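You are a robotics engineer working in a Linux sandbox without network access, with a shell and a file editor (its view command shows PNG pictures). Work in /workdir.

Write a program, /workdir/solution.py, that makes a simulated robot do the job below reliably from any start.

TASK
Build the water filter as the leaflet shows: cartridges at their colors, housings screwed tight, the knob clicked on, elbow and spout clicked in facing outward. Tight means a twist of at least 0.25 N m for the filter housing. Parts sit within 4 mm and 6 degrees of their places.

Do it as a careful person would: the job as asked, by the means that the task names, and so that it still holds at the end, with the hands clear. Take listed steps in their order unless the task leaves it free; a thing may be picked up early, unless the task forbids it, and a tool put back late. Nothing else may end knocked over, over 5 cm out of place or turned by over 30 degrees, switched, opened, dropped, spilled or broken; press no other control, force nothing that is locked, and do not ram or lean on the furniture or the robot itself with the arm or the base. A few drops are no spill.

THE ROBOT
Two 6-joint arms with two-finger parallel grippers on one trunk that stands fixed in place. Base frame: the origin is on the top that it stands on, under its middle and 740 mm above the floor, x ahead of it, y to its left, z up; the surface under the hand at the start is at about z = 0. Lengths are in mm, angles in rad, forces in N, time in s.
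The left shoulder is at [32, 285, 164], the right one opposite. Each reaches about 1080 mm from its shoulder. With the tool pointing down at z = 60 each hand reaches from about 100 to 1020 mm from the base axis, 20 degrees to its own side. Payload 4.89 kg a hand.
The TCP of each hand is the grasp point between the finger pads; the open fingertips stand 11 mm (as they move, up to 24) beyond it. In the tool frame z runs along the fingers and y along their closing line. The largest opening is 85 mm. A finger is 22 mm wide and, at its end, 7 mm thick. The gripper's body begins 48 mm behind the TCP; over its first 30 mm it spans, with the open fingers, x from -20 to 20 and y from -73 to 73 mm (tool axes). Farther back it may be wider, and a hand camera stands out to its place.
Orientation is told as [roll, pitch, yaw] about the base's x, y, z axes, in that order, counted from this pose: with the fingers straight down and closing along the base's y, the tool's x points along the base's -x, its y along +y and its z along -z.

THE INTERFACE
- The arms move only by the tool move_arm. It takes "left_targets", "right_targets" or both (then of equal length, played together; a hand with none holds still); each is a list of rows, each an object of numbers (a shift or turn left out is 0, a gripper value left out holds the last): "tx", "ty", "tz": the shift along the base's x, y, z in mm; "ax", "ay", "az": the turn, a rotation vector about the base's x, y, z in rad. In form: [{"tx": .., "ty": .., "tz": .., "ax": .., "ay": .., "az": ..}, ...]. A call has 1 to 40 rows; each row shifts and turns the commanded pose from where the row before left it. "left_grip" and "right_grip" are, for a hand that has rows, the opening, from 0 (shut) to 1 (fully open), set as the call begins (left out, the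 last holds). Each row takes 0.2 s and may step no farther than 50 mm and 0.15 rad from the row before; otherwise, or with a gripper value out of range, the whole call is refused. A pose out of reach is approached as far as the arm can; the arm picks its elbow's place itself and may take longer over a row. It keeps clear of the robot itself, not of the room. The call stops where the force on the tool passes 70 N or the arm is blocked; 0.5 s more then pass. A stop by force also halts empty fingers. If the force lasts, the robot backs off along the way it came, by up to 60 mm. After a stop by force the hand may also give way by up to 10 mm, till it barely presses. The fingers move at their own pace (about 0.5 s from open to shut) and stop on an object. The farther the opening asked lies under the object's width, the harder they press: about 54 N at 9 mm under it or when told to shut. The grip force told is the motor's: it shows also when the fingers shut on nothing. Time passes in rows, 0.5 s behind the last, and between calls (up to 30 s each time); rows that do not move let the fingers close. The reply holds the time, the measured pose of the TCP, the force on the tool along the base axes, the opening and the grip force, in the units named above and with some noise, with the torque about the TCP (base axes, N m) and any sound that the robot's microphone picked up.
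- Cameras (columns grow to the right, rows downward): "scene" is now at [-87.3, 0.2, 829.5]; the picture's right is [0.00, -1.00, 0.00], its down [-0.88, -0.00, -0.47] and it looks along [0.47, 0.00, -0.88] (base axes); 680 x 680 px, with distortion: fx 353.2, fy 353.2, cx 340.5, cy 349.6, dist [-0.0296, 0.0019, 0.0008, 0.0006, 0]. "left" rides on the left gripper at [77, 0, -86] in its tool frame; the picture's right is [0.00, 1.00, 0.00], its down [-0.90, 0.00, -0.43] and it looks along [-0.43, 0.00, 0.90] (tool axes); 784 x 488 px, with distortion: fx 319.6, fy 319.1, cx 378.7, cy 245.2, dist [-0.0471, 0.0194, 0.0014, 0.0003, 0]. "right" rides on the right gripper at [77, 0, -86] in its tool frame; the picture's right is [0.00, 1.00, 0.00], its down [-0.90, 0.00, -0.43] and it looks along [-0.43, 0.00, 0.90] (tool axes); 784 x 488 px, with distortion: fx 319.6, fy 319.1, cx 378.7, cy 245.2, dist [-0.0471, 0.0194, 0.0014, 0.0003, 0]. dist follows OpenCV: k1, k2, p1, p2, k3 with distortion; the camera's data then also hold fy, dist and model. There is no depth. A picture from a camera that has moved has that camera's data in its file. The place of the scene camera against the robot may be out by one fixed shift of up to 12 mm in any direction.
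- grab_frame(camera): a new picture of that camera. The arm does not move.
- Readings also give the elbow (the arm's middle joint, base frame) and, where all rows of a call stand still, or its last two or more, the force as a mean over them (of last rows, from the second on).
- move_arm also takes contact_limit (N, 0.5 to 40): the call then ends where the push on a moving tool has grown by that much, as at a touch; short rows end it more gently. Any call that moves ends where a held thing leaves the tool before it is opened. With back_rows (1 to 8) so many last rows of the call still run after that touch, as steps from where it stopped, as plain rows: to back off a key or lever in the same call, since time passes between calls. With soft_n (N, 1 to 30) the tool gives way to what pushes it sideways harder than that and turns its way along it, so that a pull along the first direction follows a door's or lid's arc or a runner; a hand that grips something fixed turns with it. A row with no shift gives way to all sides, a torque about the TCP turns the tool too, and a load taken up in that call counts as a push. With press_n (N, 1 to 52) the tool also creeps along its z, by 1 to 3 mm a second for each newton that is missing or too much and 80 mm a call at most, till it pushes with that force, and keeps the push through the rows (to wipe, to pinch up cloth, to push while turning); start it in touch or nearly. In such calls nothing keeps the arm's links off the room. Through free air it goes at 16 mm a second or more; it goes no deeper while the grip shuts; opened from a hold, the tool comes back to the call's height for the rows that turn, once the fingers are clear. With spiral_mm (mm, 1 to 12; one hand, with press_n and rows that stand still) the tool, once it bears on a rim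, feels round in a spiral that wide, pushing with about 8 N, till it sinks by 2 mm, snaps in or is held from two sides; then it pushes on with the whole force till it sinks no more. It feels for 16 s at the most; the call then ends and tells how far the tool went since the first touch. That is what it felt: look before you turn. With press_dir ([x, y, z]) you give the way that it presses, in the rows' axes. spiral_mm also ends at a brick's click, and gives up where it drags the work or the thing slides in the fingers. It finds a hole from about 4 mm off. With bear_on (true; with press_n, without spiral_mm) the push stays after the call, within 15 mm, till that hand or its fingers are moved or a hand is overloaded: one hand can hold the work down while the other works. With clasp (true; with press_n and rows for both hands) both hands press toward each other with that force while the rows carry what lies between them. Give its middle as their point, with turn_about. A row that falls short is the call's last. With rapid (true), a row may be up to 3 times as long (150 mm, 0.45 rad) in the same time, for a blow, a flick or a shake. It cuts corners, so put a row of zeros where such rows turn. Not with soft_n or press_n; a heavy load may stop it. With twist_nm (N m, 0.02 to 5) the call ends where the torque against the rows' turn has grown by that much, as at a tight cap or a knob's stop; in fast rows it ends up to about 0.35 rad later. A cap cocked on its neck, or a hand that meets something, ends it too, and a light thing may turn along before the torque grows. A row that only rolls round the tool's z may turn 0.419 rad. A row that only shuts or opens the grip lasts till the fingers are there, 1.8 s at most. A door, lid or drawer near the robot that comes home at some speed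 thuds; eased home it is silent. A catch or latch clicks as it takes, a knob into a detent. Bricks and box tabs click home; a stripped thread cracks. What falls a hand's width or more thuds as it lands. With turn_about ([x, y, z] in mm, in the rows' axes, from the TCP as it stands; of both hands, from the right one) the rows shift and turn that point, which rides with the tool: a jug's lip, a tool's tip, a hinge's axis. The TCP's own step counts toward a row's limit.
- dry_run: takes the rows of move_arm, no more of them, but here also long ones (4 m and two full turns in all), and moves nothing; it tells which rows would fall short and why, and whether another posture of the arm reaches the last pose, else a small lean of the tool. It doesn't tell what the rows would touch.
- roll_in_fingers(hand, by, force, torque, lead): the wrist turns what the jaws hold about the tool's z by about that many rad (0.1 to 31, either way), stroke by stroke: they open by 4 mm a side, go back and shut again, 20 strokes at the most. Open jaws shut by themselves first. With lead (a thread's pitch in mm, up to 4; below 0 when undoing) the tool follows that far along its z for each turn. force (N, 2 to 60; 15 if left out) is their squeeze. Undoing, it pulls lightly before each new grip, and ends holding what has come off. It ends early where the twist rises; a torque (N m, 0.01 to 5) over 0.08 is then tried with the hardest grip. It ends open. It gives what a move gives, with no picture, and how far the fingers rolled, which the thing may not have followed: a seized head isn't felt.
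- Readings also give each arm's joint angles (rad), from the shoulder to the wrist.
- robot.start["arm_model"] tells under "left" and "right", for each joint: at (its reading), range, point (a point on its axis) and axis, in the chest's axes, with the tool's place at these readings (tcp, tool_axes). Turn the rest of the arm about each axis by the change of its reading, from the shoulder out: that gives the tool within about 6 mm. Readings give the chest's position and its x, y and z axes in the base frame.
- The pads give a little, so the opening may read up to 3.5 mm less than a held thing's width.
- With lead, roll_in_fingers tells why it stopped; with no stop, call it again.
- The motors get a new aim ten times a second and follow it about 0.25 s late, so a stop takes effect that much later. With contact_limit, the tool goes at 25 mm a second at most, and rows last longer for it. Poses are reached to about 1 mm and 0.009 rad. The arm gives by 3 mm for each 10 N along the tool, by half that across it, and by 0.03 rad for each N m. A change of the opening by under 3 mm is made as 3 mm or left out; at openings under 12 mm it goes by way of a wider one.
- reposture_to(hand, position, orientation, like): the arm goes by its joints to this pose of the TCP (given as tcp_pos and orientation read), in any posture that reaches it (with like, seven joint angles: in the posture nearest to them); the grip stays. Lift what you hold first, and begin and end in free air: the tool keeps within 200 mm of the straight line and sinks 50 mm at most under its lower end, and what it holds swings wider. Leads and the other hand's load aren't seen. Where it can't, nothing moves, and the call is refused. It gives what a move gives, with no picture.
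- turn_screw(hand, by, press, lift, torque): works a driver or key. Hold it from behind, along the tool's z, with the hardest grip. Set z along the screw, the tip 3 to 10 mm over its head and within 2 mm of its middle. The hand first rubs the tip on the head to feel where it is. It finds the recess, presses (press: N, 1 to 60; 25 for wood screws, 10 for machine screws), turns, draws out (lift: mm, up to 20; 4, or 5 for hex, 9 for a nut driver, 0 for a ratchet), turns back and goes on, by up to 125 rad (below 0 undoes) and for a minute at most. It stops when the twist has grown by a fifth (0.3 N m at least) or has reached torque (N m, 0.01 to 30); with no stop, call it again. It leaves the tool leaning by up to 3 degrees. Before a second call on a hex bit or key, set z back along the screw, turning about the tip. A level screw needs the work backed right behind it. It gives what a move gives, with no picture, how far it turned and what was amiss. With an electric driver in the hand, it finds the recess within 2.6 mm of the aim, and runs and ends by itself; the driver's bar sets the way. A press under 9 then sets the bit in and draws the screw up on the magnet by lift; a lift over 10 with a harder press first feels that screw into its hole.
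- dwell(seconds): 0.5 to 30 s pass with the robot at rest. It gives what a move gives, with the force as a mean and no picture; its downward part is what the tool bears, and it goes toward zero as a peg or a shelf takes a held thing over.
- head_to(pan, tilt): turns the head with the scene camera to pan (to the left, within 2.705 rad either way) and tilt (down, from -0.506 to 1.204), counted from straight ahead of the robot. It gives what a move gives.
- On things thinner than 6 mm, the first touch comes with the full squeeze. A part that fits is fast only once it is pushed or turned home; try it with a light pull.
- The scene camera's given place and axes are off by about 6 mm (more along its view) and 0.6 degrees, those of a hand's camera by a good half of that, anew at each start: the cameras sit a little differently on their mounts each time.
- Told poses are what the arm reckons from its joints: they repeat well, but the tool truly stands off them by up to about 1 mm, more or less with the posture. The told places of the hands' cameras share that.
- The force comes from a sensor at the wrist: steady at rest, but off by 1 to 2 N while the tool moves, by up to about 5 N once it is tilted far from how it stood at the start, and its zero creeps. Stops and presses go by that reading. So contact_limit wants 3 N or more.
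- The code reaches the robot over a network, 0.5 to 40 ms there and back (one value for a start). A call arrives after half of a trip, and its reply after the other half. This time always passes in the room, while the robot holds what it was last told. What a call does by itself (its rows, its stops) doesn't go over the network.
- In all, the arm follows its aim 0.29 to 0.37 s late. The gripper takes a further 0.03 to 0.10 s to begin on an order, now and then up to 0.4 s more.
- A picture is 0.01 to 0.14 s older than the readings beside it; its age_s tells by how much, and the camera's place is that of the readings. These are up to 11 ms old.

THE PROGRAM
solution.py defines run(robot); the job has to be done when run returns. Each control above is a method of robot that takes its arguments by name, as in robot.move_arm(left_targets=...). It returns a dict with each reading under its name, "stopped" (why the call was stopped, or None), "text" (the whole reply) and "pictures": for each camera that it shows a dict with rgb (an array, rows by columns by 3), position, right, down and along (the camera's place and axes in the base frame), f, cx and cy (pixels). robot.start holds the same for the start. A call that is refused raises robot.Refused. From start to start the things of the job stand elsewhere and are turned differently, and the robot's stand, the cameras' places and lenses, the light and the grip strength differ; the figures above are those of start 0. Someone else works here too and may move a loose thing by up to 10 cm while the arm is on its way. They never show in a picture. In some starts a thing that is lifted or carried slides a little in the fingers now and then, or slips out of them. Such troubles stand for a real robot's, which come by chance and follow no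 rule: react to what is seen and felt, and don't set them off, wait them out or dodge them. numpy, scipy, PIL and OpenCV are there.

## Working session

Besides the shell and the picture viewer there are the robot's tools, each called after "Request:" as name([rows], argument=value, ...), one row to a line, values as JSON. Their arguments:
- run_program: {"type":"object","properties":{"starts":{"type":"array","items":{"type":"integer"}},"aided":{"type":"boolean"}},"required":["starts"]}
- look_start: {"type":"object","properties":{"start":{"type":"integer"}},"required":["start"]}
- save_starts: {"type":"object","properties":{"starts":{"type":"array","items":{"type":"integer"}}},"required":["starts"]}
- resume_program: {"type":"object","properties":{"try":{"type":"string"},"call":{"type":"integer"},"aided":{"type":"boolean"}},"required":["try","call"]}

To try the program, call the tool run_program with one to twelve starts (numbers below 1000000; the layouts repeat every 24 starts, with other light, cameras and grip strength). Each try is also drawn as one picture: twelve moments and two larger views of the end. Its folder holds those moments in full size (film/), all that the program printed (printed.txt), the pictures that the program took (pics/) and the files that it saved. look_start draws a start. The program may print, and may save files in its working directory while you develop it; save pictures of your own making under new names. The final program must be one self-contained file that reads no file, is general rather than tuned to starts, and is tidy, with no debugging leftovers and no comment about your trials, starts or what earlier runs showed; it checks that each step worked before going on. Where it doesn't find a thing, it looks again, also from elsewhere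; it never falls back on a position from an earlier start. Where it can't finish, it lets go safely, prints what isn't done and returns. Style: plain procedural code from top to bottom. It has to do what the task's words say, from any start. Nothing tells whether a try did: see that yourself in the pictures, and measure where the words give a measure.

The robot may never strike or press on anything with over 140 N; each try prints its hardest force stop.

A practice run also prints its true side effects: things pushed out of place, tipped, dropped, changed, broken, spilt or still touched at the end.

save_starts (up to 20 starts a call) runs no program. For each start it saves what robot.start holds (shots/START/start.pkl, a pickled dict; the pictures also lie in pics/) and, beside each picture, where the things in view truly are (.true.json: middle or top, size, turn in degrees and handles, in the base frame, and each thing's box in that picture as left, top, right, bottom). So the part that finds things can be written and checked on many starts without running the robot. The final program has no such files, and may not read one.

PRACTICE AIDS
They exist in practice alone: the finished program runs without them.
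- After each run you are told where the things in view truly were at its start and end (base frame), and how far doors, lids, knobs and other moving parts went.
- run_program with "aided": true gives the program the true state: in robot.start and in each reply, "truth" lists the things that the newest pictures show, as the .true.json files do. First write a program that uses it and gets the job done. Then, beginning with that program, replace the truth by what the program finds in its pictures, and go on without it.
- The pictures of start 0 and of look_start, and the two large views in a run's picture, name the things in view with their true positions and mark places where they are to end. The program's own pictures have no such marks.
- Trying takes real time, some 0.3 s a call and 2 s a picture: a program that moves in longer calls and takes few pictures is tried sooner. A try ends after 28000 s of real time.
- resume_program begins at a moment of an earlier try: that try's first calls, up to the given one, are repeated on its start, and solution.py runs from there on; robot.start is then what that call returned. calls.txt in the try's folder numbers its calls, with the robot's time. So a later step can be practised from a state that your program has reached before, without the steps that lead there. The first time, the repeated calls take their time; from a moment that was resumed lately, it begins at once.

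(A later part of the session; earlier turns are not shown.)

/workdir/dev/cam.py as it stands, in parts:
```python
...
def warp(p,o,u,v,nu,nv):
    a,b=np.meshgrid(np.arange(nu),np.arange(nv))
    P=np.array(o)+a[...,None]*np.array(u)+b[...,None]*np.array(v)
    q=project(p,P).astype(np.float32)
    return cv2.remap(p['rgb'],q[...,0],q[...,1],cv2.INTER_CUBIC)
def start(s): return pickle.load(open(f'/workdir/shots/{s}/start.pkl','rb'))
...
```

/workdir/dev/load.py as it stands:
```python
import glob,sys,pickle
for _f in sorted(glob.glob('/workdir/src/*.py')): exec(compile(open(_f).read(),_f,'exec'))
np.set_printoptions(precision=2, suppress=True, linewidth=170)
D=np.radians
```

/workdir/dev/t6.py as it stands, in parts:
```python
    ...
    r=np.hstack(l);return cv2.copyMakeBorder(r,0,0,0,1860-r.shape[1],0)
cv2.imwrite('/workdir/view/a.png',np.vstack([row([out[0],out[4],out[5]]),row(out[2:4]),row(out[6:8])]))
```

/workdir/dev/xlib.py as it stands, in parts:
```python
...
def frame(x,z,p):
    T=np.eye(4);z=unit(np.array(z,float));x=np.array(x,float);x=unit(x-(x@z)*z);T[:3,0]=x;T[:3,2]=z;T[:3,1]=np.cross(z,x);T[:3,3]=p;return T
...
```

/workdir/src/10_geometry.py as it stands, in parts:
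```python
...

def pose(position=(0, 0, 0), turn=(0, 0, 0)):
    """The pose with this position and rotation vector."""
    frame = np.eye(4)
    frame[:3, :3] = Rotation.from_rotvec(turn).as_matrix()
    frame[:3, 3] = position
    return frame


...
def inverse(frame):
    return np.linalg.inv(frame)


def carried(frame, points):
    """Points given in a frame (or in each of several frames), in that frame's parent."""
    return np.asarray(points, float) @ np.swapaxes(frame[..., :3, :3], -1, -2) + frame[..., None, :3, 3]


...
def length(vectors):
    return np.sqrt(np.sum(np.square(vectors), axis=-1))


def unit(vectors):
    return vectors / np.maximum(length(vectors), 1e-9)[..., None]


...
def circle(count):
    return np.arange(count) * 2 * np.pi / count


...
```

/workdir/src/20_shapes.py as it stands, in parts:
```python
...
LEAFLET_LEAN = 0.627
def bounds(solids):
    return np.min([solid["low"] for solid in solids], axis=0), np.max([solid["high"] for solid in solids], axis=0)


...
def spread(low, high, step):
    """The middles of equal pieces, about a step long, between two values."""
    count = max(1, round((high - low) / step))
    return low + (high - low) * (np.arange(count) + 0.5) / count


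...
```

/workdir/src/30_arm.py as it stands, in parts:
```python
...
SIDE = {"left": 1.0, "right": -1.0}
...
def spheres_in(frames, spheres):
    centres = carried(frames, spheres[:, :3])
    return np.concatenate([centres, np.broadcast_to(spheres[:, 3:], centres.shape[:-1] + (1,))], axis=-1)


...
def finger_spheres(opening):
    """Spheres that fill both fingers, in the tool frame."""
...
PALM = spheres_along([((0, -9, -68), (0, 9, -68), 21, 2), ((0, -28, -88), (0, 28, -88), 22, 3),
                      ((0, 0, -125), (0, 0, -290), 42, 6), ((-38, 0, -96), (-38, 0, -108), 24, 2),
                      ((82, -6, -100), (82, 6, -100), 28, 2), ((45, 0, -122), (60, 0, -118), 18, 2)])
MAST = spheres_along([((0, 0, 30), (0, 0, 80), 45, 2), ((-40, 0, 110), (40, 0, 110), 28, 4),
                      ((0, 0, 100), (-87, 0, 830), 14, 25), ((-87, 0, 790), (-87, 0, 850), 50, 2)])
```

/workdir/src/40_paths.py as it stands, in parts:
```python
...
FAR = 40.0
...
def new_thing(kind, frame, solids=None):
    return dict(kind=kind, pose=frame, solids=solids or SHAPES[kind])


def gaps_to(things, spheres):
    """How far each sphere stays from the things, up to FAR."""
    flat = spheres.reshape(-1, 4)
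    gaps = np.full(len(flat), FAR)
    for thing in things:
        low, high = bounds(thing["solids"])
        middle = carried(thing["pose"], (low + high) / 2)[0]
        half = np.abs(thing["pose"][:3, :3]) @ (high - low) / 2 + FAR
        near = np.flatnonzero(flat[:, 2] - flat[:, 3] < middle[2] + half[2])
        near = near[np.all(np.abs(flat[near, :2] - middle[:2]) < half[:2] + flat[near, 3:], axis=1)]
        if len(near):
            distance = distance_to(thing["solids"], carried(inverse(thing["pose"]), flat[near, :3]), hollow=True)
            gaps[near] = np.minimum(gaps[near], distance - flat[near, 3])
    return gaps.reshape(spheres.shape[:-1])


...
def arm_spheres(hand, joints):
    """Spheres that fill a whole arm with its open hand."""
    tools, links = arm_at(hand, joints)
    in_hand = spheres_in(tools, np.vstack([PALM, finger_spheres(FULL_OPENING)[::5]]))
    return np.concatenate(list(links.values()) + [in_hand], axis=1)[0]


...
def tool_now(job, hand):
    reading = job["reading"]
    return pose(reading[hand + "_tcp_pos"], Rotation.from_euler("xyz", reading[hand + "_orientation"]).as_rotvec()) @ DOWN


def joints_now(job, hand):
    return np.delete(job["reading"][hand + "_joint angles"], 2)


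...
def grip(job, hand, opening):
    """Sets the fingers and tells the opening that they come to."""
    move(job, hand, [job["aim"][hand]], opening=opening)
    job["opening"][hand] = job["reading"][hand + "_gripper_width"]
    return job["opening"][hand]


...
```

Request:
run_program(starts=[13,14,15,16,17,18,19,20,22,23], aided=true)

```text
start 13: the program ran to its end; ended at 65 s after 32 calls; force stops 0; side effects: none; picture: runs/035_start13/film.png
truly, at the start (base frame, mm): water filter base middle [246.0, -143.0, 33.0], turned 141.0 degrees; seal ring middle [259.0, -411.0, 15.0], turned -65.0 degrees; white filter cartridge middle [108.0, 88.0, 45.0], turned 120.0 degrees; seal ring middle [296.0, -487.0, 15.0], turned -65.0 degrees; black filter cartridge middle [189.0, 228.0, 45.0], turned 148.0 degrees; seal ring middle [332.0, -563.0, 15.0], turned -65.0 degrees; green filter cartridge middle [183.0, 320.0, 45.0], turned 58.0 degrees; filter housing middle [330.0, 198.0, 28.0], turned -61.0 degrees; filter housing middle [435.0, 277.0, 28.0], turned -95.0 degrees; filter housing middle [540.0, 236.0, 28.0], turned 75.0 degrees; inlet elbow middle [566.0, -394.0, 9.0], turned -78.0 degrees; flow knob middle [372.0, -333.0, 11.0], turned 94.0 degrees; filter spout middle [478.0, -435.0, 19.0], turned -163.0 degrees; water filter leaflet middle [579.0, -84.0, 133.0], turned -96.0 degrees; spout holder middle [447.0, -445.0, 11.0], turned -90.0 degrees; seal rest middle [296.0, -487.0, 6.0], turned -65.0 degrees
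truly, at the end (base frame, mm): water filter base middle [246.0, -143.0, 33.0], turned 141.0 degrees; seal ring middle [259.0, -411.0, 15.0], turned -65.0 degrees; white filter cartridge middle [108.0, 88.0, 45.0], turned 120.0 degrees; seal ring middle [296.0, -487.0, 15.0], turned -65.0 degrees; black filter cartridge middle [189.0, 228.0, 45.0], turned 148.0 degrees; seal ring middle [332.0, -563.0, 15.0], turned -65.0 degrees; green filter cartridge middle [183.0, 320.0, 45.0], turned 58.0 degrees; filter housing middle [330.0, 198.0, 28.0], turned -61.0 degrees; filter housing middle [435.0, 277.0, 28.0], turned -95.0 degrees; filter housing middle [540.0, 236.0, 28.0], turned 75.0 degrees; flow knob middle [372.0, -333.0, 11.0], turned 94.0 degrees; filter spout middle [478.0, -435.0, 19.0], turned -163.0 degrees; water filter leaflet middle [579.0, -84.0, 133.0], turned -96.0 degrees; seal rest middle [296.0, -487.0, 6.0], turned -65.0 degrees
margin 10 t 64.6

start 14: the program ran to its end; ended at 67 s after 32 calls; force stops 0; side effects: none; picture: runs/035_start14/film.png
truly, at the start (base frame, mm): water filter base middle [332.0, 28.0, 33.0], turned 18.0 degrees; seal ring middle [349.0, -219.0, 15.0], turned -119.0 degrees; white filter cartridge middle [209.0, 194.0, 45.0], turned -127.0 degrees; seal ring middle [308.0, -293.0, 15.0], turned -119.0 degrees; black filter cartridge middle [370.0, 330.0, 45.0], turned -81.0 degrees; seal ring middle [268.0, -367.0, 15.0], turned -119.0 degrees; green filter cartridge middle [219.0, 397.0, 45.0], turned -5.0 degrees; filter housing middle [463.0, 249.0, 28.0], turned 4.0 degrees; filter housing middle [365.0, 439.0, 57.0], turned -78.0 degrees; filter housing middle [498.0,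 416.0, 28.0], turned -105.0 degrees; inlet elbow middle [535.0, -250.0, 9.0], turned 133.0 degrees; flow knob middle [487.0, -115.0, 11.0], turned -23.0 degrees; filter spout middle [487.0, -406.0, 10.0], turned -44.0 degrees; water filter leaflet middle [641.0, 40.0, 133.0], turned -90.0 degrees; spout holder middle [447.0, -295.0, 11.0], turned -90.0 degrees; seal rest middle [308.0, -293.0, 6.0], turned -119.0 degrees
truly, at the end (base frame, mm): water filter base middle [332.0, 28.0, 33.0], turned 18.0 degrees; seal ring middle [349.0, -219.0, 15.0], turned -119.0 degrees; white filter cartridge middle [209.0, 194.0, 45.0], turned -127.0 degrees; seal ring middle [308.0, -293.0, 15.0], turned -119.0 degrees; black filter cartridge middle [370.0, 330.0, 45.0], turned -81.0 degrees; seal ring middle [268.0, -367.0, 15.0], turned -119.0 degrees; green filter cartridge middle [219.0, 397.0, 45.0], turned -5.0 degrees; filter housing middle [463.0, 249.0, 28.0], turned 4.0 degrees; filter housing middle [365.0, 439.0, 57.0], turned -78.0 degrees; filter housing middle [498.0, 416.0, 28.0], turned -105.0 degrees; inlet elbow middle [535.0, -250.0, 9.0], turned 133.0 degrees; flow knob middle [487.0, -115.0, 11.0], turned -23.0 degrees; filter spout middle [487.0, -406.0, 10.0], turned -44.0 degrees; water filter leaflet middle [641.0, 40.0, 133.0], turned -90.0 degrees; seal rest middle [308.0, -293.0, 6.0], turned -119.0 degrees; spout holder middle [447.0, -295.0, 11.0], turned -90.0 degrees
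margin 10 t 66.7

start 15: the program ran to its end; ended at 63 s after 32 calls; force stops 0; side effects: none; picture: runs/035_start15/film.png
truly, at the start (base frame, mm): water filter base middle [252.0, -41.0, 33.0], turned 17.0 degrees; seal ring middle [168.0, -266.0, 15.0], turned -53.0 degrees; white filter cartridge middle [301.0, 131.0, 45.0], turned -28.0 degrees; seal ring middle [218.0, -334.0, 15.0], turned -53.0 degrees; black filter cartridge middle [413.0, 349.0, 45.0], turned -156.0 degrees; seal ring middle [268.0, -402.0, 15.0], turned -53.0 degrees; green filter cartridge middle [155.0, 230.0, 45.0], turned -85.0 degrees; filter housing middle [436.0, 139.0, 28.0], turned 137.0 degrees; filter housing middle [285.0, 269.0, 28.0], turned -54.0 degrees; filter housing middle [447.0, 256.0, 28.0], turned 16.0 degrees; inlet elbow middle [387.0, -310.0, 9.0], turned 102.0 degrees; flow knob middle [387.0, -182.0, 11.0], turned -24.0 degrees; filter spout middle [415.0, -452.0, 10.0], turned -40.0 degrees; water filter leaflet middle [623.0, -129.0, 133.0], turned -93.0 degrees; spout holder middle [469.0, -449.0, 11.0], turned -106.0 degrees; seal rest middle [218.0, -334.0, 6.0], turned -53.0 degrees
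truly, at the end (base frame, mm): water filter base middle [252.0, -41.0, 33.0], turned 17.0 degrees; seal ring middle [168.0, -266.0, 15.0], turned -53.0 degrees; white filter cartridge middle [301.0, 131.0, 45.0], turned -28.0 degrees; seal ring middle [218.0, -334.0, 15.0], turned -53.0 degrees; black filter cartridge middle [413.0, 349.0, 45.0], turned -156.0 degrees; seal ring middle [268.0, -402.0, 15.0], turned -53.0 degrees; green filter cartridge middle [155.0, 230.0, 45.0], turned -85.0 degrees; filter housing middle [436.0, 139.0, 28.0], turned 137.0 degrees; filter housing middle [285.0, 269.0, 28.0], turned -54.0 degrees; filter housing middle [447.0, 256.0, 28.0], turned 16.0 degrees; inlet elbow middle [387.0, -310.0, 9.0], turned 102.0 degrees; flow knob middle [387.0, -182.0, 11.0], turned -24.0 degrees; filter spout middle [415.0, -452.0, 10.0], turned -40.0 degrees; seal rest middle [218.0, -334.0, 6.0], turned -53.0 degrees; water filter leaflet middle [623.0, -129.0, 133.0], turned -93.0 degrees
margin 10 t 62.9

start 16: the program ran to its end; ended at 69 s after 32 calls; force stops 0; side effects: none; picture: runs/035_start16/film.png
truly, at the start (base frame, mm): water filter base middle [177.0, -68.0, 33.0], turned 75.0 degrees; seal ring middle [261.0, -360.0, 15.0], turned -77.0 degrees; white filter cartridge middle [425.0, 211.0, 45.0], turned 116.0 degrees; seal ring middle [280.0, -442.0, 15.0], turned -77.0 degrees; black filter cartridge middle [265.0, 316.0, 45.0], turned 2.0 degrees; seal ring middle [299.0, -524.0, 15.0], turned -77.0 degrees; green filter cartridge middle [332.0, 285.0, 45.0], turned 176.0 degrees; filter housing middle [398.0, 84.0, 28.0], turned 24.0 degrees; filter housing middle [462.0, 352.0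, 28.0], turned 109.0 degrees; filter housing middle [570.0, 224.0, 28.0], turned -77.0 degrees; inlet elbow middle [420.0, -253.0, 9.0], turned -172.0 degrees; flow knob middle [319.0, -282.0, 11.0], turned 82.0 degrees; filter spout middle [550.0, -441.0, 10.0], turned 82.0 degrees; water filter leaflet middle [610.0, -87.0, 133.0], turned -86.0 degrees; spout holder middle [526.0, -393.0, 11.0], turned -84.0 degrees; seal rest middle [280.0, -442.0, 6.0], turned -77.0 degrees
truly, at the end (base frame, mm): water filter base middle [177.0, -68.0, 33.0], turned 75.0 degrees; seal ring middle [261.0, -360.0, 15.0], turned -77.0 degrees; white filter cartridge middle [425.0, 211.0, 45.0], turned 116.0 degrees; seal ring middle [280.0, -442.0, 15.0], turned -77.0 degrees; black filter cartridge middle [265.0, 316.0, 45.0], turned 2.0 degrees; seal ring middle [299.0, -524.0, 15.0], turned -77.0 degrees; green filter cartridge middle [332.0, 285.0, 45.0], turned 176.0 degrees; filter housing middle [398.0, 84.0, 28.0], turned 24.0 degrees; filter housing middle [462.0, 352.0, 28.0], turned 109.0 degrees; filter housing middle [570.0, 224.0, 28.0], turned -77.0 degrees; inlet elbow middle [420.0, -253.0, 9.0], turned -172.0 degrees; flow knob middle [319.0, -282.0, 11.0], turned 82.0 degrees; filter spout middle [550.0, -441.0, 10.0], turned 82.0 degrees
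margin 10 t 69.1

start 17: the program ran to its end; ended at 67 s after 32 calls; force stops 0; side effects: none; picture: runs/035_start17/film.png
truly, at the start (base frame, mm): water filter base middle [293.0, -4.0, 33.0], turned -7.0 degrees; seal ring middle [195.0, -196.0, 15.0], turned -82.0 degrees; white filter cartridge middle [149.0, 120.0, 45.0], turned 116.0 degrees; seal ring middle [207.0, -280.0, 15.0], turned -82.0 degrees; black filter cartridge middle [403.0, 467.0, 45.0], turned 73.0 degrees; seal ring middle [220.0, -363.0, 15.0], turned -82.0 degrees; green filter cartridge middle [243.0, 269.0, 45.0], turned -44.0 degrees; filter housing middle [361.0, 160.0, 28.0], turned 98.0 degrees; filter housing middle [351.0, 279.0, 57.0], turned -97.0 degrees; filter housing middle [507.0, 278.0, 28.0], turned 110.0 degrees; inlet elbow middle [416.0, -424.0, 9.0], turned 146.0 degrees; flow knob middle [294.0, -354.0, 11.0], turned -49.0 degrees; filter spout middle [427.0, -505.0, 10.0], turned -139.0 degrees; spout holder middle [447.0, -345.0, 11.0], turned -90.0 degrees; water filter leaflet middle [608.0, -67.0, 133.0], turned -87.0 degrees; seal rest middle [207.0, -280.0, 6.0], turned -82.0 degrees
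truly, at the end (base frame, mm): water filter base middle [293.0, -4.0, 33.0], turned -7.0 degrees; seal ring middle [195.0, -196.0, 15.0], turned -82.0 degrees; white filter cartridge middle [149.0, 120.0, 45.0], turned 116.0 degrees; seal ring middle [207.0, -280.0, 15.0], turned -82.0 degrees; black filter cartridge middle [403.0, 467.0, 45.0], turned 73.0 degrees; seal ring middle [220.0, -363.0, 15.0], turned -82.0 degrees; green filter cartridge middle [243.0, 269.0, 45.0], turned -44.0 degrees; filter housing middle [361.0, 160.0, 28.0], turned 98.0 degrees; filter housing middle [351.0, 279.0, 57.0], turned -97.0 degrees; filter housing middle [507.0, 278.0, 28.0], turned 110.0 degrees; inlet elbow middle [416.0, -424.0, 9.0], turned 146.0 degrees; flow knob middle [294.0, -354.0, 11.0], turned -49.0 degrees; filter spout middle [427.0, -505.0, 10.0], turned -139.0 degrees; water filter leaflet middle [608.0, -67.0, 133.0], turned -87.0 degrees; seal rest middle [207.0, -280.0, 6.0], turned -82.0 degrees
margin 10 t 67.2

start 18: the program ran to its end; ended at 68 s after 32 calls; force stops 0; side effects: none; picture: runs/035_start18/film.png
truly, at the start (base frame, mm): water filter base middle [152.0, -38.0, 33.0], turned -92.0 degrees; seal ring middle [326.0, -237.0, 15.0], turned -98.0 degrees; white filter cartridge middle [260.0, 303.0, 45.0], turned 141.0 degrees; seal ring middle [314.0, -321.0, 15.0], turned -98.0 degrees; black filter cartridge middle [273.0, 471.0, 45.0], turned 110.0 degrees; seal ring middle [302.0, -404.0, 15.0], turned -98.0 degrees; green filter cartridge middle [177.0, 356.0, 45.0], turned 7.0 degrees; filter housing middle [315.0, 182.0, 28.0], turned -94.0 degrees; filter housing middle [379.0, 379.0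, 28.0], turned -35.0 degrees; filter housing middle [426.0, 263.0, 57.0], turned -94.0 degrees; inlet elbow middle [438.0, -126.0, 9.0], turned -161.0 degrees; flow knob middle [353.0, -60.0, 11.0], turned 148.0 degrees; filter spout middle [487.0, -435.0, 89.0], turned -97.0 degrees; water filter leaflet middle [590.0, -45.0, 133.0], turned -90.0 degrees; spout holder middle [504.0, -380.0, 11.0], turned -117.0 degrees; seal rest middle [314.0, -321.0, 6.0], turned -98.0 degrees
truly, at the end (base frame, mm): water filter base middle [152.0, -38.0, 33.0], turned -92.0 degrees; seal ring middle [326.0, -237.0, 15.0], turned -98.0 degrees; white filter cartridge middle [260.0, 303.0, 45.0], turned 141.0 degrees; seal ring middle [314.0, -321.0, 15.0], turned -98.0 degrees; black filter cartridge middle [273.0, 471.0, 45.0], turned 110.0 degrees; seal ring middle [302.0, -404.0, 15.0], turned -98.0 degrees; green filter cartridge middle [177.0, 356.0, 45.0], turned 7.0 degrees; filter housing middle [315.0, 182.0, 28.0], turned -94.0 degrees; filter housing middle [379.0, 379.0, 28.0], turned -35.0 degrees; filter housing middle [426.0, 263.0, 57.0], turned -94.0 degrees; inlet elbow middle [438.0, -126.0, 9.0], turned -161.0 degrees; flow knob middle [353.0, -60.0, 11.0], turned 148.0 degrees; filter spout middle [487.0, -435.0, 89.0], turned -97.0 degrees; seal rest middle [314.0, -321.0, 6.0], turned -98.0 degrees
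margin 10 t 68.1

start 19: the program ran to its end; ended at 70 s after 32 calls; force stops 0; side effects: none; picture: runs/035_start19/film.png
truly, at the start (base frame, mm): water filter base middle [307.0, 54.0, 33.0], turned 26.0 degrees; seal ring middle [84.0, -128.0, 15.0], turned -54.0 degrees; white filter cartridge middle [329.0, 319.0, 45.0], turned 71.0 degrees; seal ring middle [134.0, -196.0, 15.0], turned -54.0 degrees; seal ring middle [183.0, -264.0, 15.0], turned -54.0 degrees; filter housing middle [248.0, 234.0, 28.0], turned 9.0 degrees; filter housing middle [424.0, 511.0, 28.0], turned 53.0 degrees; filter housing middle [447.0, 343.0, 28.0], turned 156.0 degrees; inlet elbow middle [590.0, -149.0, 9.0], turned -108.0 degrees; flow knob middle [434.0, -173.0, 11.0], turned 45.0 degrees; filter spout middle [444.0, -324.0, 10.0], turned 138.0 degrees; water filter leaflet middle [638.0, 130.0, 133.0], turned -92.0 degrees; spout holder middle [407.0, -275.0, 11.0], turned -89.0 degrees
truly, at the end (base frame, mm): water filter base middle [307.0, 54.0, 33.0], turned 26.0 degrees; seal ring middle [84.0, -128.0, 15.0], turned -54.0 degrees; white filter cartridge middle [329.0, 319.0, 45.0], turned 71.0 degrees; seal ring middle [134.0, -196.0, 15.0], turned -54.0 degrees; black filter cartridge middle [271.0, 568.0, 45.0], turned -132.0 degrees; seal ring middle [183.0, -264.0, 15.0], turned -54.0 degrees; green filter cartridge middle [209.0, 433.0, 45.0], turned 149.0 degrees; filter housing middle [248.0, 234.0, 28.0], turned 9.0 degrees; filter housing middle [424.0, 511.0, 28.0], turned 53.0 degrees; filter housing middle [447.0, 343.0, 28.0], turned 156.0 degrees; inlet elbow middle [590.0, -149.0, 9.0], turned -108.0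 degrees; flow knob middle [434.0, -173.0, 11.0], turned 45.0 degrees; filter spout middle [444.0, -324.0, 10.0], turned 138.0 degrees; water filter leaflet middle [638.0, 130.0, 133.0], turned -92.0 degrees; seal rest middle [134.0, -196.0, 6.0], turned -54.0 degrees; spout holder middle [407.0, -275.0, 11.0], turned -89.0 degrees
margin 10 t 70.4

start 20: the program ran to its end; ended at 72 s after 32 calls; force stops 0; side effects: none; picture: runs/035_start20/film.png
truly, at the start (base frame, mm): water filter base middle [304.0, 62.0, 33.0], turned 150.0 degrees; seal ring middle [146.0, -129.0, 15.0], turned -87.0 degrees; white filter cartridge middle [267.0, 253.0, 45.0], turned 73.0 degrees; seal ring middle [151.0, -214.0, 15.0], turned -87.0 degrees; seal ring middle [155.0, -298.0, 15.0], turned -87.0 degrees; green filter cartridge middle [211.0, 334.0, 45.0], turned -4.0 degrees; filter housing middle [374.0, 397.0, 28.0], turned 161.0 degrees; filter housing middle [411.0, 494.0, 28.0], turned -12.0 degrees; filter housing middle [446.0, 299.0, 28.0], turned -6.0 degrees; inlet elbow middle [318.0, -210.0, 9.0], turned -116.0 degrees; flow knob middle [321.0, -128.0, 11.0], turned -137.0 degrees; filter spout middle [578.0, -244.0, 10.0], turned 38.0 degrees; water filter leaflet middle [641.0, 90.0, 133.0], turned -90.0 degrees; spout holder middle [447.0, -245.0, 11.0], turned -90.0 degrees
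truly, at the end (base frame, mm): water filter base middle [304.0, 62.0, 33.0], turned 150.0 degrees; seal ring middle [146.0, -129.0, 15.0], turned -87.0 degrees; white filter cartridge middle [267.0, 253.0, 45.0], turned 73.0 degrees; seal ring middle [151.0, -214.0, 15.0], turned -87.0 degrees; black filter cartridge middle [235.0, 464.0, 45.0], turned 70.0 degrees; seal ring middle [155.0, -298.0, 15.0], turned -87.0 degrees; green filter cartridge middle [211.0, 334.0, 45.0], turned -4.0 degrees; filter housing middle [374.0, 397.0, 28.0], turned 161.0 degrees; filter housing middle [411.0, 494.0, 28.0], turned -12.0 degrees; filter housing middle [446.0, 299.0, 28.0], turned -6.0 degrees; inlet elbow middle [318.0, -210.0, 9.0], turned -116.0 degrees; flow knob middle [321.0, -128.0, 11.0], turned -137.0 degrees; filter spout middle [578.0, -244.0, 10.0], turned 38.0 degrees; water filter leaflet middle [641.0, 90.0, 133.0], turned -90.0 degrees; seal rest middle [151.0, -214.0, 6.0], turned -87.0 degrees; spout holder middle [447.0, -245.0, 11.0], turned -90.0 degrees
margin 10 t 72.4

start 22: the program ran to its end; ended at 66 s after 32 calls; force stops 0; side effects: none; picture: runs/035_start22/film.png
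truly, at the start (base frame, mm): water filter base middle [324.0, -11.0, 33.0], turned 46.0 degrees; seal ring middle [159.0, -276.0, 15.0], turned -53.0 degrees; white filter cartridge middle [260.0, 237.0, 45.0], turned -76.0 degrees; seal ring middle [210.0, -343.0, 15.0], turned -53.0 degrees; seal ring middle [261.0, -410.0, 15.0], turned -53.0 degrees; green filter cartridge middle [244.0, 366.0, 45.0], turned 137.0 degrees; filter housing middle [418.0, 247.0, 28.0], turned 121.0 degrees; filter housing middle [457.0, 423.0, 28.0], turned -135.0 degrees; filter housing middle [551.0, 264.0, 28.0], turned -110.0 degrees; inlet elbow middle [555.0, -309.0, 9.0], turned -102.0 degrees; flow knob middle [437.0, -254.0, 11.0], turned 163.0 degrees; filter spout middle [622.0, -389.0, 10.0], turned 117.0 degrees; water filter leaflet middle [618.0, -34.0, 133.0], turned -92.0 degrees; spout holder middle [449.0, -344.0, 11.0], turned -97.0 degrees
truly, at the end (base frame, mm): water filter base middle [324.0, -11.0, 33.0], turned 46.0 degrees; seal ring middle [159.0, -276.0, 15.0], turned -53.0 degrees; white filter cartridge middle [260.0, 237.0, 45.0], turned -76.0 degrees; seal ring middle [210.0, -343.0, 15.0], turned -53.0 degrees; black filter cartridge middle [226.0, 435.0, 45.0], turned -51.0 degrees; seal ring middle [261.0, -410.0, 15.0], turned -53.0 degrees; green filter cartridge middle [244.0, 366.0, 45.0], turned 137.0 degrees; filter housing middle [418.0, 247.0, 28.0], turned 121.0 degrees; filter housing middle [457.0, 423.0, 28.0], turned -135.0 degrees; filter housing middle [551.0, 264.0, 28.0], turned -110.0 degrees; inlet elbow middle [555.0, -309.0, 9.0], turned -102.0 degrees; flow knob middle [437.0, -254.0, 11.0], turned 163.0 degrees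; filter spout middle [622.0, -389.0, 10.0], turned 117.0 degrees; water filter leaflet middle [618.0, -34.0, 133.0], turned -92.0 degrees
margin 10 t 66.1

start 23: the program ran to its end; ended at 70 s after 32 calls; force stops 0; side effects: none; picture: runs/035_start23/film.png
truly, at the start (base frame, mm): water filter base middle [280.0, 44.0, 33.0], turned 145.0 degrees; seal ring middle [249.0, -190.0, 15.0], turned -88.0 degrees; white filter cartridge middle [244.0, 251.0, 45.0], turned -92.0 degrees; seal ring middle [252.0, -274.0, 15.0], turned -88.0 degrees; seal ring middle [255.0, -358.0, 15.0], turned -88.0 degrees; green filter cartridge middle [201.0, 362.0, 45.0], turned 53.0 degrees; filter housing middle [389.0, 326.0, 28.0], turned 128.0 degrees; filter housing middle [361.0, 482.0, 28.0], turned 16.0 degrees; filter housing middle [498.0, 496.0, 28.0], turned -4.0 degrees; inlet elbow middle [530.0, -181.0, 9.0], turned 100.0 degrees; flow knob middle [313.0, -197.0, 11.0], turned 61.0 degrees; filter spout middle [456.0, -380.0, 10.0], turned 36.0 degrees; water filter leaflet middle [603.0, 91.0, 133.0], turned -84.0 degrees; spout holder middle [447.0, -245.0, 11.0], turned -90.0 degrees
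truly, at the end (base frame, mm): water filter base middle [280.0, 44.0, 33.0], turned 145.0 degrees; seal ring middle [249.0, -190.0, 15.0], turned -88.0 degrees; white filter cartridge middle [244.0, 251.0, 45.0], turned -92.0 degrees; seal ring middle [252.0, -274.0, 15.0], turned -88.0 degrees; black filter cartridge middle [169.0, 532.0, 45.0], turned -79.0 degrees; seal ring middle [255.0, -358.0, 15.0], turned -88.0 degrees; green filter cartridge middle [201.0, 362.0, 45.0], turned 53.0 degrees; filter housing middle [389.0, 326.0, 28.0], turned 128.0 degrees; filter housing middle [361.0, 482.0, 28.0], turned 16.0 degrees; filter housing middle [498.0, 496.0, 28.0], turned -4.0 degrees; inlet elbow middle [530.0, -181.0, 9.0], turned 100.0 degrees; flow knob middle [313.0, -197.0, 11.0], turned 61.0 degrees; filter spout middle [456.0, -380.0, 10.0], turned 36.0 degrees; water filter leaflet middle [603.0, 91.0, 133.0], turned -84.0 degrees; seal rest middle [252.0, -274.0, 6.0], turned -88.0 degrees; spout holder middle [447.0, -245.0, 11.0], turned -90.0 degrees
margin 10 t 69.8
```

```bash
cd /workdir; mkdir -p data; for d in runs/03[345]_start*; do s=${d##*start}; [ -f $d/data.pkl ] && mv $d/data.pkl data/$s.pkl; done; ls data | wc -l; du -sh data runs; df -h . | tail -1
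```

```text
24
168M	data
745M	runs
/dev/vda        252G  2.5G   79G   3% /
```

```bash
cd /workdir
cat > dev/dat.py <<'EOF'
import pickle,cv2,numpy as np,json
def load(s):
    d=pickle.load(open(f'/workdir/data/{s}.pkl','rb'))
    st=pickle.load(open(f'/workdir/shots/{s%24}/start.pkl','rb'))
    th={}
    for c in ['scene','left','right']:
        for t in json.load(open(f'/workdir/shots/{s%24}/pics/000_{c}.true.json'))['things']: th[(t['name'],tuple(t['centre']))]=t
    for x in d:
        x['pic']['rgb']=cv2.imdecode(x['pic']['png'],1)
        for t in x['truth']: th[(t['name'],tuple(t['centre']))]=t
    return d,list(th.values())
EOF
python3 - <<'EOF'
import sys;sys.path.insert(0,'dev')
from dat import *
from cam import warp
ims=[]
for s in range(24):
    d,th=load(s);p=d[0]['pic']
    im=warp(p,(900,850,0),(0,-4.25,0),(-4.25,0,0),400,235)[:,:,::-1].copy()
    cv2.putText(im,f'{s} n={len(th)}',(5,15),0,.5,(0,255,255),1);ims.append(im)
cv2.imwrite('view/a.png',np.vstack([np.hstack(ims[i:i+4]) for i in range(0,24,4)]))
EOF
```

```text
(no output)
```

View /workdir/view/a.png

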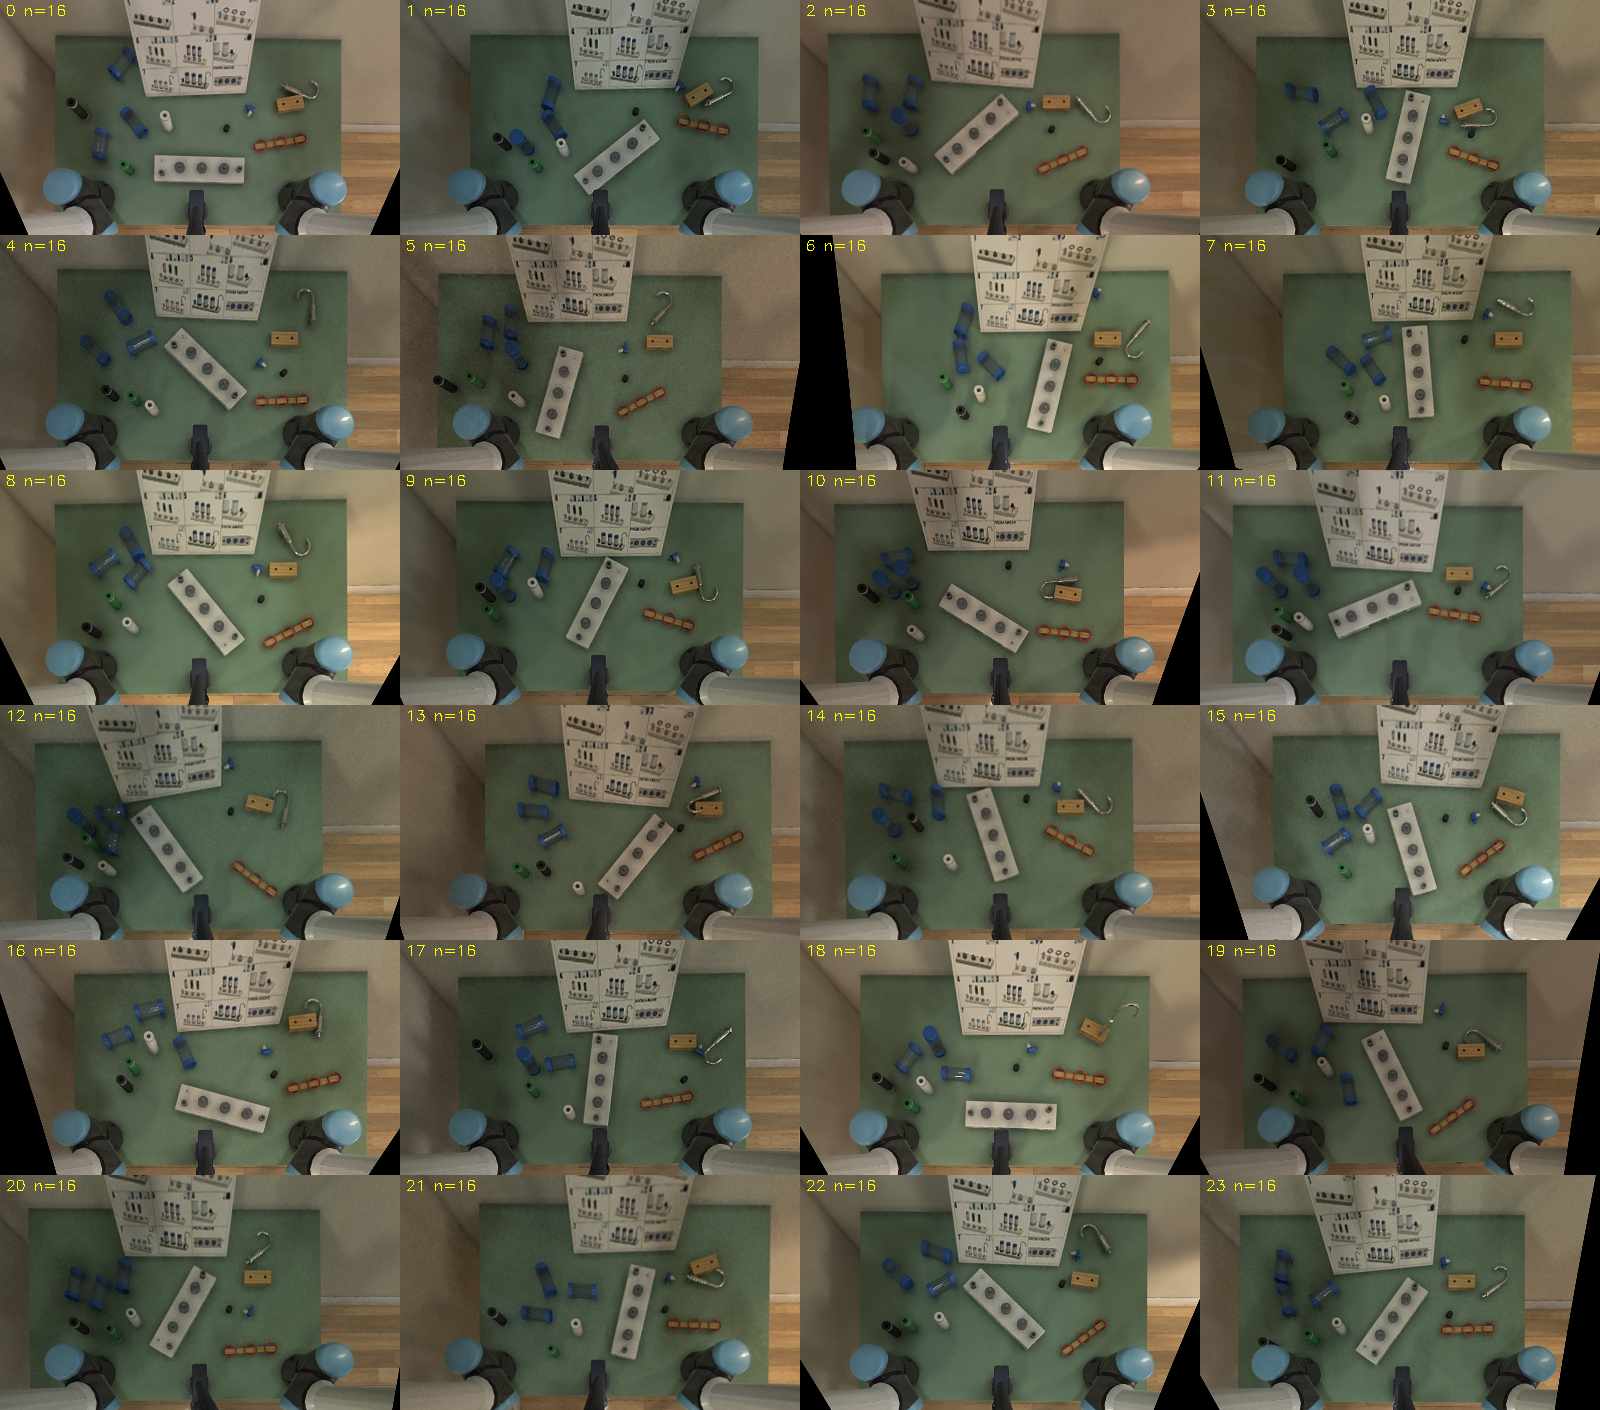

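```bash
cd /workdir && cat > src/50_edges.py <<'EOF'


# ---------------------------------------------------------------- fitting outlines to the edges in pictures

# How far a pose may be off, along and about the axes of a frame.
ON_TABLE = np.array([10, 10, 0.05, 0.0005, 0.0005, 0.2])
MOUNT_PLAY = np.array([4, 4, 6, 0.008, 0.008, 0.008])


def camera_pose(job, picture):
    """Where the camera really was: its told pose, corrected for how it sits on its mount."""
    return picture["told"] @ job["mounts"][picture["camera"]]


def pixels_of(picture, points):
    """The pixels of points given in the camera's frame."""
    return points[..., :2] / np.maximum(points[..., 2:], 1) * picture["focus"] + picture["centre"]


def value_at(image, pixels):
    """The values of an image at pixels; its border stands for all that lies outside."""
    columns = np.clip(pixels[..., 0] + 0.5, 0, image.shape[1] - 1).astype(np.intp)
    return image[np.clip(pixels[..., 1] + 0.5, 0, image.shape[0] - 1).astype(np.intp), columns]


def outline(solids, eye, step):
    """Points about a step apart on the edges of solids as seen from the eye, and the edges' directions."""
    points, directions = [], []

    def add_line(first, second):
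        points.append(first + spread(0, 1, step / length(second - first))[:, None] * (second - first))
        directions.append(np.broadcast_to(unit(second - first), points[-1].shape))

    for solid in solids:
        if "axis" not in solid:
            corners = np.array(list(itertools.product(*zip(solid["low"], solid["high"]))))
            for first, second in itertools.combinations(corners, 2):
                if np.count_nonzero(second - first) == 1:
                    add_line(first, second)
            continue
        axis, heights, radii = solid["axis"], solid["heights"], solid["radii"]
        middles = solid["at"] + heights[:, None] * axis
        toward = eye - solid["at"] - (eye - solid["at"]) @ axis * axis
        ahead, aside = unit(toward), np.cross(axis, unit(toward))
        rims = list(zip(middles, radii)) + [(middles[end], solid["bore"]) for end in (0, -1) if solid["bore"]]
        for middle, radius in rims if solid["rims"] else []:
            angles = circle(int(2 * np.pi * radius / step) + 6)[:, None]
            outward = np.cos(angles) * ahead + np.sin(angles) * aside
            points.append(middle + radius * outward)
            directions.append(np.cross(axis, outward))
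        for i, sign in itertools.product(range(len(radii) - 1), (-1, 1)):
            if abs(radii[i + 1] - radii[i]) < 0.9 and length(toward) > radii[i]:
                cosine = radii[i] / length(toward)
                outward = cosine * ahead + sign * np.sqrt(1 - cosine ** 2) * aside
                add_line(middles[i] + radii[i] * outward, middles[i + 1] + radii[i + 1] * outward)
    return np.vstack(points), np.vstack(directions)


def hidden_by(things, points, eye):
    """Which points lie behind any of the things, as seen from the eye."""
    rays = points[:, None] + 0.8 * 1.22 ** np.arange(27)[:, None] * unit(eye - points)[:, None]
    return gaps_to(things, np.insert(rays, 3, 0, axis=-1), far=0.0).min(axis=1) < -0.25


def find_edges(picture, pixels, normals, reach):
    """For each pixel: how far along its normal the best edge within reach lies, and how sure that is."""
    offsets = np.arange(-reach - 1.5, reach + 1.51, 0.5)
    along = normals[:, ::-1] * (-1, 1)
    grid = (pixels[:, None, None] + offsets[:, None, None] * normals[:, None, None]
            + np.array([-1.5, 0, 1.5])[:, None] * along[:, None, None]).reshape(len(pixels), -1, 2)
    colours = cv2.remap(picture["smooth"], grid.astype(np.float32), None, cv2.INTER_LINEAR)
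    colours = colours.reshape(len(pixels), len(offsets), 3, 3).mean(axis=2)
    slopes = length(colours[:, 2:] - colours[:, :-2])
    before, here, after = slopes[:, :-2], slopes[:, 1:-1], slopes[:, 2:]
    peaks = here * ((here >= before) & (here >= after))
    best = np.arange(len(pixels)), np.argmax(peaks * np.exp(-0.5 * (offsets[2:-2] / reach) ** 2), axis=1)
    between = 0.25 * (before - after)[best] / np.minimum((before - 2 * here + after)[best], -1e-6)
    return offsets[2:-2][best[1]] + np.clip(between, -0.25, 0.25), np.clip((peaks[best] - 2) / 12, 0, 1)


def match_outline(job, picture, thing, others, reach):
    """Pairs a thing's visible outline with a picture's edges: points, pixels, normals and weights."""
    camera = camera_pose(job, picture)
    seen_from = inverse(camera) @ thing["pose"]
    step = 3.5 * length(seen_from[:3, 3]) / picture["focus"][0]
    points, directions = outline(thing["solids"], inverse(seen_from)[:3, 3], step)
    pixels = pixels_of(picture, carried(seen_from, points))
    along = pixels_of(picture, carried(seen_from, points + 0.1 * directions)) - pixels
    seen = value_at(picture["free"], pixels) & (carried(seen_from, points)[:, 2] > 30)
    seen[seen] = ~hidden_by([thing] + others, carried(thing["pose"], points[seen]), camera[:3, 3])
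    points, pixels, normals = points[seen], pixels[seen], unit(along[seen])[:, ::-1] * (-1, 1)
    offsets, weights = find_edges(picture, pixels, normals, reach) if seen.any() else np.zeros((2, 0))
    return points, pixels + offsets[:, None] * normals, normals, weights


def twist_of(frame):
    return np.r_[frame[:3, 3], Rotation.from_matrix(frame[:3, :3]).as_rotvec()]


def fit_outline(job, pictures, thing, play, axes=None, cameras=(), reaches=(4, 3, 2, 2), others=()):
    """Moves a thing, and the named cameras on their mounts, until its outline lies on the pictures' edges.

    It may move by about play along and about the axes of a frame: by default upright ones at its middle.
    Tells for each picture which share of the outline meets an edge.
    """
    first_pose = thing["pose"]
    axes = pose(carried(first_pose, np.mean(bounds(thing["solids"]), axis=0))[0]) if axes is None else axes
    others = [other for other in others if other is not thing]
    plays = np.concatenate([play] + [MOUNT_PLAY] * len(cameras))
    state = np.concatenate([np.zeros(6)] + [twist_of(job["mounts"][camera]) for camera in cameras])
    for reach in reaches:
        matches = [match_outline(job, picture, thing, others, reach) for picture in pictures]
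        for _ in range(5):
            stiffness, pull, shares = np.diag(plays ** -2.0), -state / plays ** 2, []
            for picture, (points, pixels, normals, weights) in zip(pictures, matches):
                camera = camera_pose(job, picture)
                seen = carried(inverse(camera) @ thing["pose"], points)
                misses = np.sum((pixels - pixels_of(picture, seen)) * normals, axis=1)
                sideways = normals * picture["focus"] / seen[:, 2:]
                slopes = np.c_[sideways, -np.sum(sideways * seen[:, :2], axis=1) / seen[:, 2]]
                in_axes = inverse(axes) @ camera
                turned_slopes = slopes @ in_axes[:3, :3].T
                rows = np.zeros((len(seen), len(state)))
                rows[:, :6] = np.c_[turned_slopes, np.cross(carried(in_axes, seen) - state[:3], turned_slopes)]
                if picture["camera"] in cameras:
                    first = 6 + 6 * cameras.index(picture["camera"])
                    rows[:, first:first + 6] = -np.c_[slopes, np.cross(seen, slopes)]
                trust = 0.3 * weights / (max(0.4, reach / 4) ** 2 + misses ** 2)
                stiffness += rows.T @ (trust[:, None] * rows)
                pull += rows.T @ (trust * misses)
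                shares.append(np.sum(weights * (np.abs(misses) < 0.8)) / (len(misses) + 5))
            state = state + np.linalg.solve(stiffness, pull)
            thing["pose"] = axes @ pose(state[:3], state[3:6]) @ inverse(axes) @ first_pose
            for camera, twist in zip(cameras, state[6:].reshape(-1, 6)):
                job["mounts"][camera] = pose(twist[:3], twist[3:])
    return np.array(shares)


# ---------------------------------------------------------------- taking pictures

def paint(mask, picture, camera, spheres):
    """Sets a mask where spheres show in a picture."""
    seen = carried(inverse(camera), spheres[:, :3])
    ahead = seen[:, 2] > 1.05 * spheres[:, 3]
    seen, radii = seen[ahead], spheres[ahead, 3]
    views = unit(seen)
    first = unit(np.cross(views, (0, 1, 0)))
    angles = circle(12)[:, None]
    around = np.cos(angles) * first[:, None] + np.sin(angles) * np.cross(views, first)[:, None]
    for rim in pixels_of(picture, seen[:, None] + 1.04 * radii[:, None, None] * around):
        cv2.fillConvexPoly(mask, np.clip(rim, -5000, 5000).round().astype(np.int32), 1)


def read_picture(job, camera, data):
    """A camera's picture without distortion, with its told pose and the pixels that the robot leaves free."""
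    lens = np.array([[data["f"], 0, data["cx"]], [0, data["fy"], data["cy"]], [0, 0, 1]])
    height, width = data["rgb"].shape[:2]
    maps = cv2.initUndistortRectifyMap(lens, np.asarray(data["dist"], float), None, lens, (width, height), cv2.CV_32FC1)
    rgb = cv2.remap(data["rgb"], *maps, cv2.INTER_CUBIC, borderMode=cv2.BORDER_REPLICATE).astype(np.float32)
    axes = Rotation.from_matrix(np.array([data["right"], data["down"], data["along"]]).T)
    picture = dict(camera=camera, told=pose(data["position"], axes.as_rotvec()), focus=np.diag(lens)[:2],
                   centre=lens[:2, 2], smooth=cv2.GaussianBlur(rgb, (0, 0), 0.7))
    covered = np.ones((height, width), np.uint8)
    covered[3:-3, 3:-3] = 0
    spheres = [MAST[:-6]]
    for hand in SIDE:
        arm = arm_spheres(hand, joints_now(job, hand))
        in_hand = np.vstack([PALM[:5], finger_spheres(job["reading"][hand + "_gripper_width"])])
        spheres += [arm[:35], spheres_in(tool_now(job, hand), in_hand)] if hand == camera else [arm]
    paint(covered, picture, camera_pose(job, picture), np.vstack(spheres))
    picture["free"] = cv2.dilate(covered, np.ones((7, 7), np.uint8)) == 0
    return picture
EOF
python3 - <<'EOF'
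p='/workdir/src/40_paths.py'
s=open(p).read()
s=s.replace('''def gaps_to(things, spheres):
    """How far each sphere stays from the things, up to FAR."""''','''def gaps_to(things, spheres, far=FAR):
    """How far each sphere stays from the things, up to far."""''')
s=s.replace("gaps = np.full(len(flat), FAR)","gaps = np.full(len(flat), far)").replace("@ (high - low) / 2 + FAR","@ (high - low) / 2 + far")
open(p,'w').write(s)
EOF
cat > dev/vlib.py <<'EOF'
exec(open('/workdir/dev/load.py').read())
sys.path.insert(0,'/workdir/dev')
from dat import load
import time
KIND={'water filter base':'base','seal ring':'ring','white filter cartridge':'white cartridge','black filter cartridge':'black cartridge','green filter cartridge':'green cartridge','filter housing':'housing','inlet elbow':'elbow','flow knob':'knob','filter spout':'spout','water filter leaflet':'leaflet','spout holder':'holder','seal rest':'rest'}
def fakejob():
    job=dict(things=[],walls=[],opening=dict(left=85,right=85),held=dict(left=None,right=None),mounts={c:pose() for c in('scene','left','right')},table={})
    job['self margin']=10
    return job
def pics_of(job,d):
    out=[]
    for x in d:
        job['reading']=x['before'];p=read_picture(job,x['camera'],x['pic']);p['tag']=x['tag'];p['reading']=x['before'];out.append(p)
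    return out
def truth_pose(t):
    k=KIND[t['name']];c=t['centre']
    if k=='leaflet': return pose(c[:2]+[0],(0,0,D(t['yaw'])))@pose((0,-96,0),(-LEAFLET_LEAN,0,0))
    return pose(c[:2]+[t['foot_top_z'][0]],(0,0,D(t['yaw'])))
def drawn(job,p,things,scale=2,crop=None,mask=False,others=()):
    im=np.clip(p['smooth'][:,:,::-1]*1.3,0,255).astype(np.uint8)
    if mask: im[~p['free']]=im[~p['free']]//2+np.uint8([60,0,60])
    im=cv2.resize(im,None,fx=scale,fy=scale,interpolation=cv2.INTER_CUBIC);U=[]
    for t in things:
        P,q,n,w=match_outline(job,p,t,[o for o in others if o is not t],2)
        u=pixels_of(p,carried(inverse(camera_pose(job,p))@t['pose'],P));r=((u-q)*n).sum(1);U.append(u)
        for a,b,c in zip(u,r,w): cv2.circle(im,tuple((((a+.5)*scale-.5)*16).astype(int).tolist()),14,(255,80,0) if c<.2 else (0,255,0) if abs(b)<.6 else (0,0,255),-1,cv2.LINE_AA,4)
    if crop:
        U=np.vstack(U);c=((U.min(0)+U.max(0))/2*scale).astype(int) if len(U) else np.array([0,0])
        im=cv2.getRectSubPix(im,crop,(float(c[0]),float(c[1])))
    return im
def sheet(ims,cols,name='a'):
    H=max(i.shape[0] for i in ims);W=max(i.shape[1] for i in ims)
    ims=[cv2.copyMakeBorder(i,0,H-i.shape[0],0,W-i.shape[1],0) for i in ims]
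    while len(ims)%cols: ims.append(np.zeros_like(ims[0]))
    cv2.imwrite('/workdir/view/'+name+'.png',np.vstack([np.hstack(ims[i:i+cols]) for i in range(0,len(ims),cols)]))
EOF
cat > dev/v1.py <<'EOF'
exec(open('/workdir/dev/vlib.py').read())
M={}
for s in map(int,sys.argv[1:]) if sys.argv[1:] else range(24):
    d,th=load(s);job=fakejob();t0=time.time();P=pics_of(job,d);t1=time.time()
    T=truth_pose([t for t in th if 'base' in t['name']][0]);b=new_thing('base',T)
    cal=[p for p in P if p['tag']=='cal']
    sh=fit_outline(job,cal,b,ON_TABLE,cameras=['left','right'],reaches=(12,8,5,3,2,2))
    s2=fit_outline(job,P[:1],b,ON_TABLE*1e-4,cameras=['scene'],reaches=(8,5,3,2,2))
    e=twist_of(inverse(T)@b['pose'])
    print(s,e[:3],np.degrees(e[5]).round(2),sh,s2,*[np.r_[twist_of(job['mounts'][c])[:3],np.degrees(twist_of(job['mounts'][c])[3:])].round(1) for c in ('left','right','scene')],round(t1-t0,1),round(time.time()-t1,1))
    M[s]=(job['mounts'],b['pose'])
if sys.argv[1:]: sheet([drawn(job,p,[b],1,mask=True) for p in P[:1]+cal[:5]],2)
else: pickle.dump(M,open('/workdir/data/mounts.pkl','wb'))
EOF
python3 dev/v1.py 0 12 21
```

```text
0 [-0.07  0.09 -0.  ] -0.26 [0.66 0.73 0.67 0.69 0.72 0.72 0.68 0.7 ] [0.71] [ 0.2 -2.1 -6.1 -0.4  0.2  0.3] [-0.3  1.9 -4.9  0.1 -0.2 -0.3] [ 4.4 -1.9  0.2 -0.   0.6 -0.4] 0.2 1.1
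12 [ 0.61 -0.34 -0.  ] -0.22 [0.67 0.7  0.73 0.75 0.75 0.65 0.72 0.67] [0.7] [-0.9  3.4 -0.9 -0.5 -0.1  0.3] [-1.9 -1.6  4.   0.1  0.   0.2] [-0.7 -0.7  3.1 -0.1  0.1  1. ] 0.2 1.1
21 [-0.48 -0.17  0.  ] -0.0 [0.54 0.63 0.66 0.65 0.74 0.73 0.58 0.64] [0.74] [-0.8  1.5 -5.4  0.   0.1  0.3] [-2.7  1.   4.  -0.   0.   0.5] [ 2.   4.3  3.4 -0.9  0.4  0.1] 0.1 1.2
```

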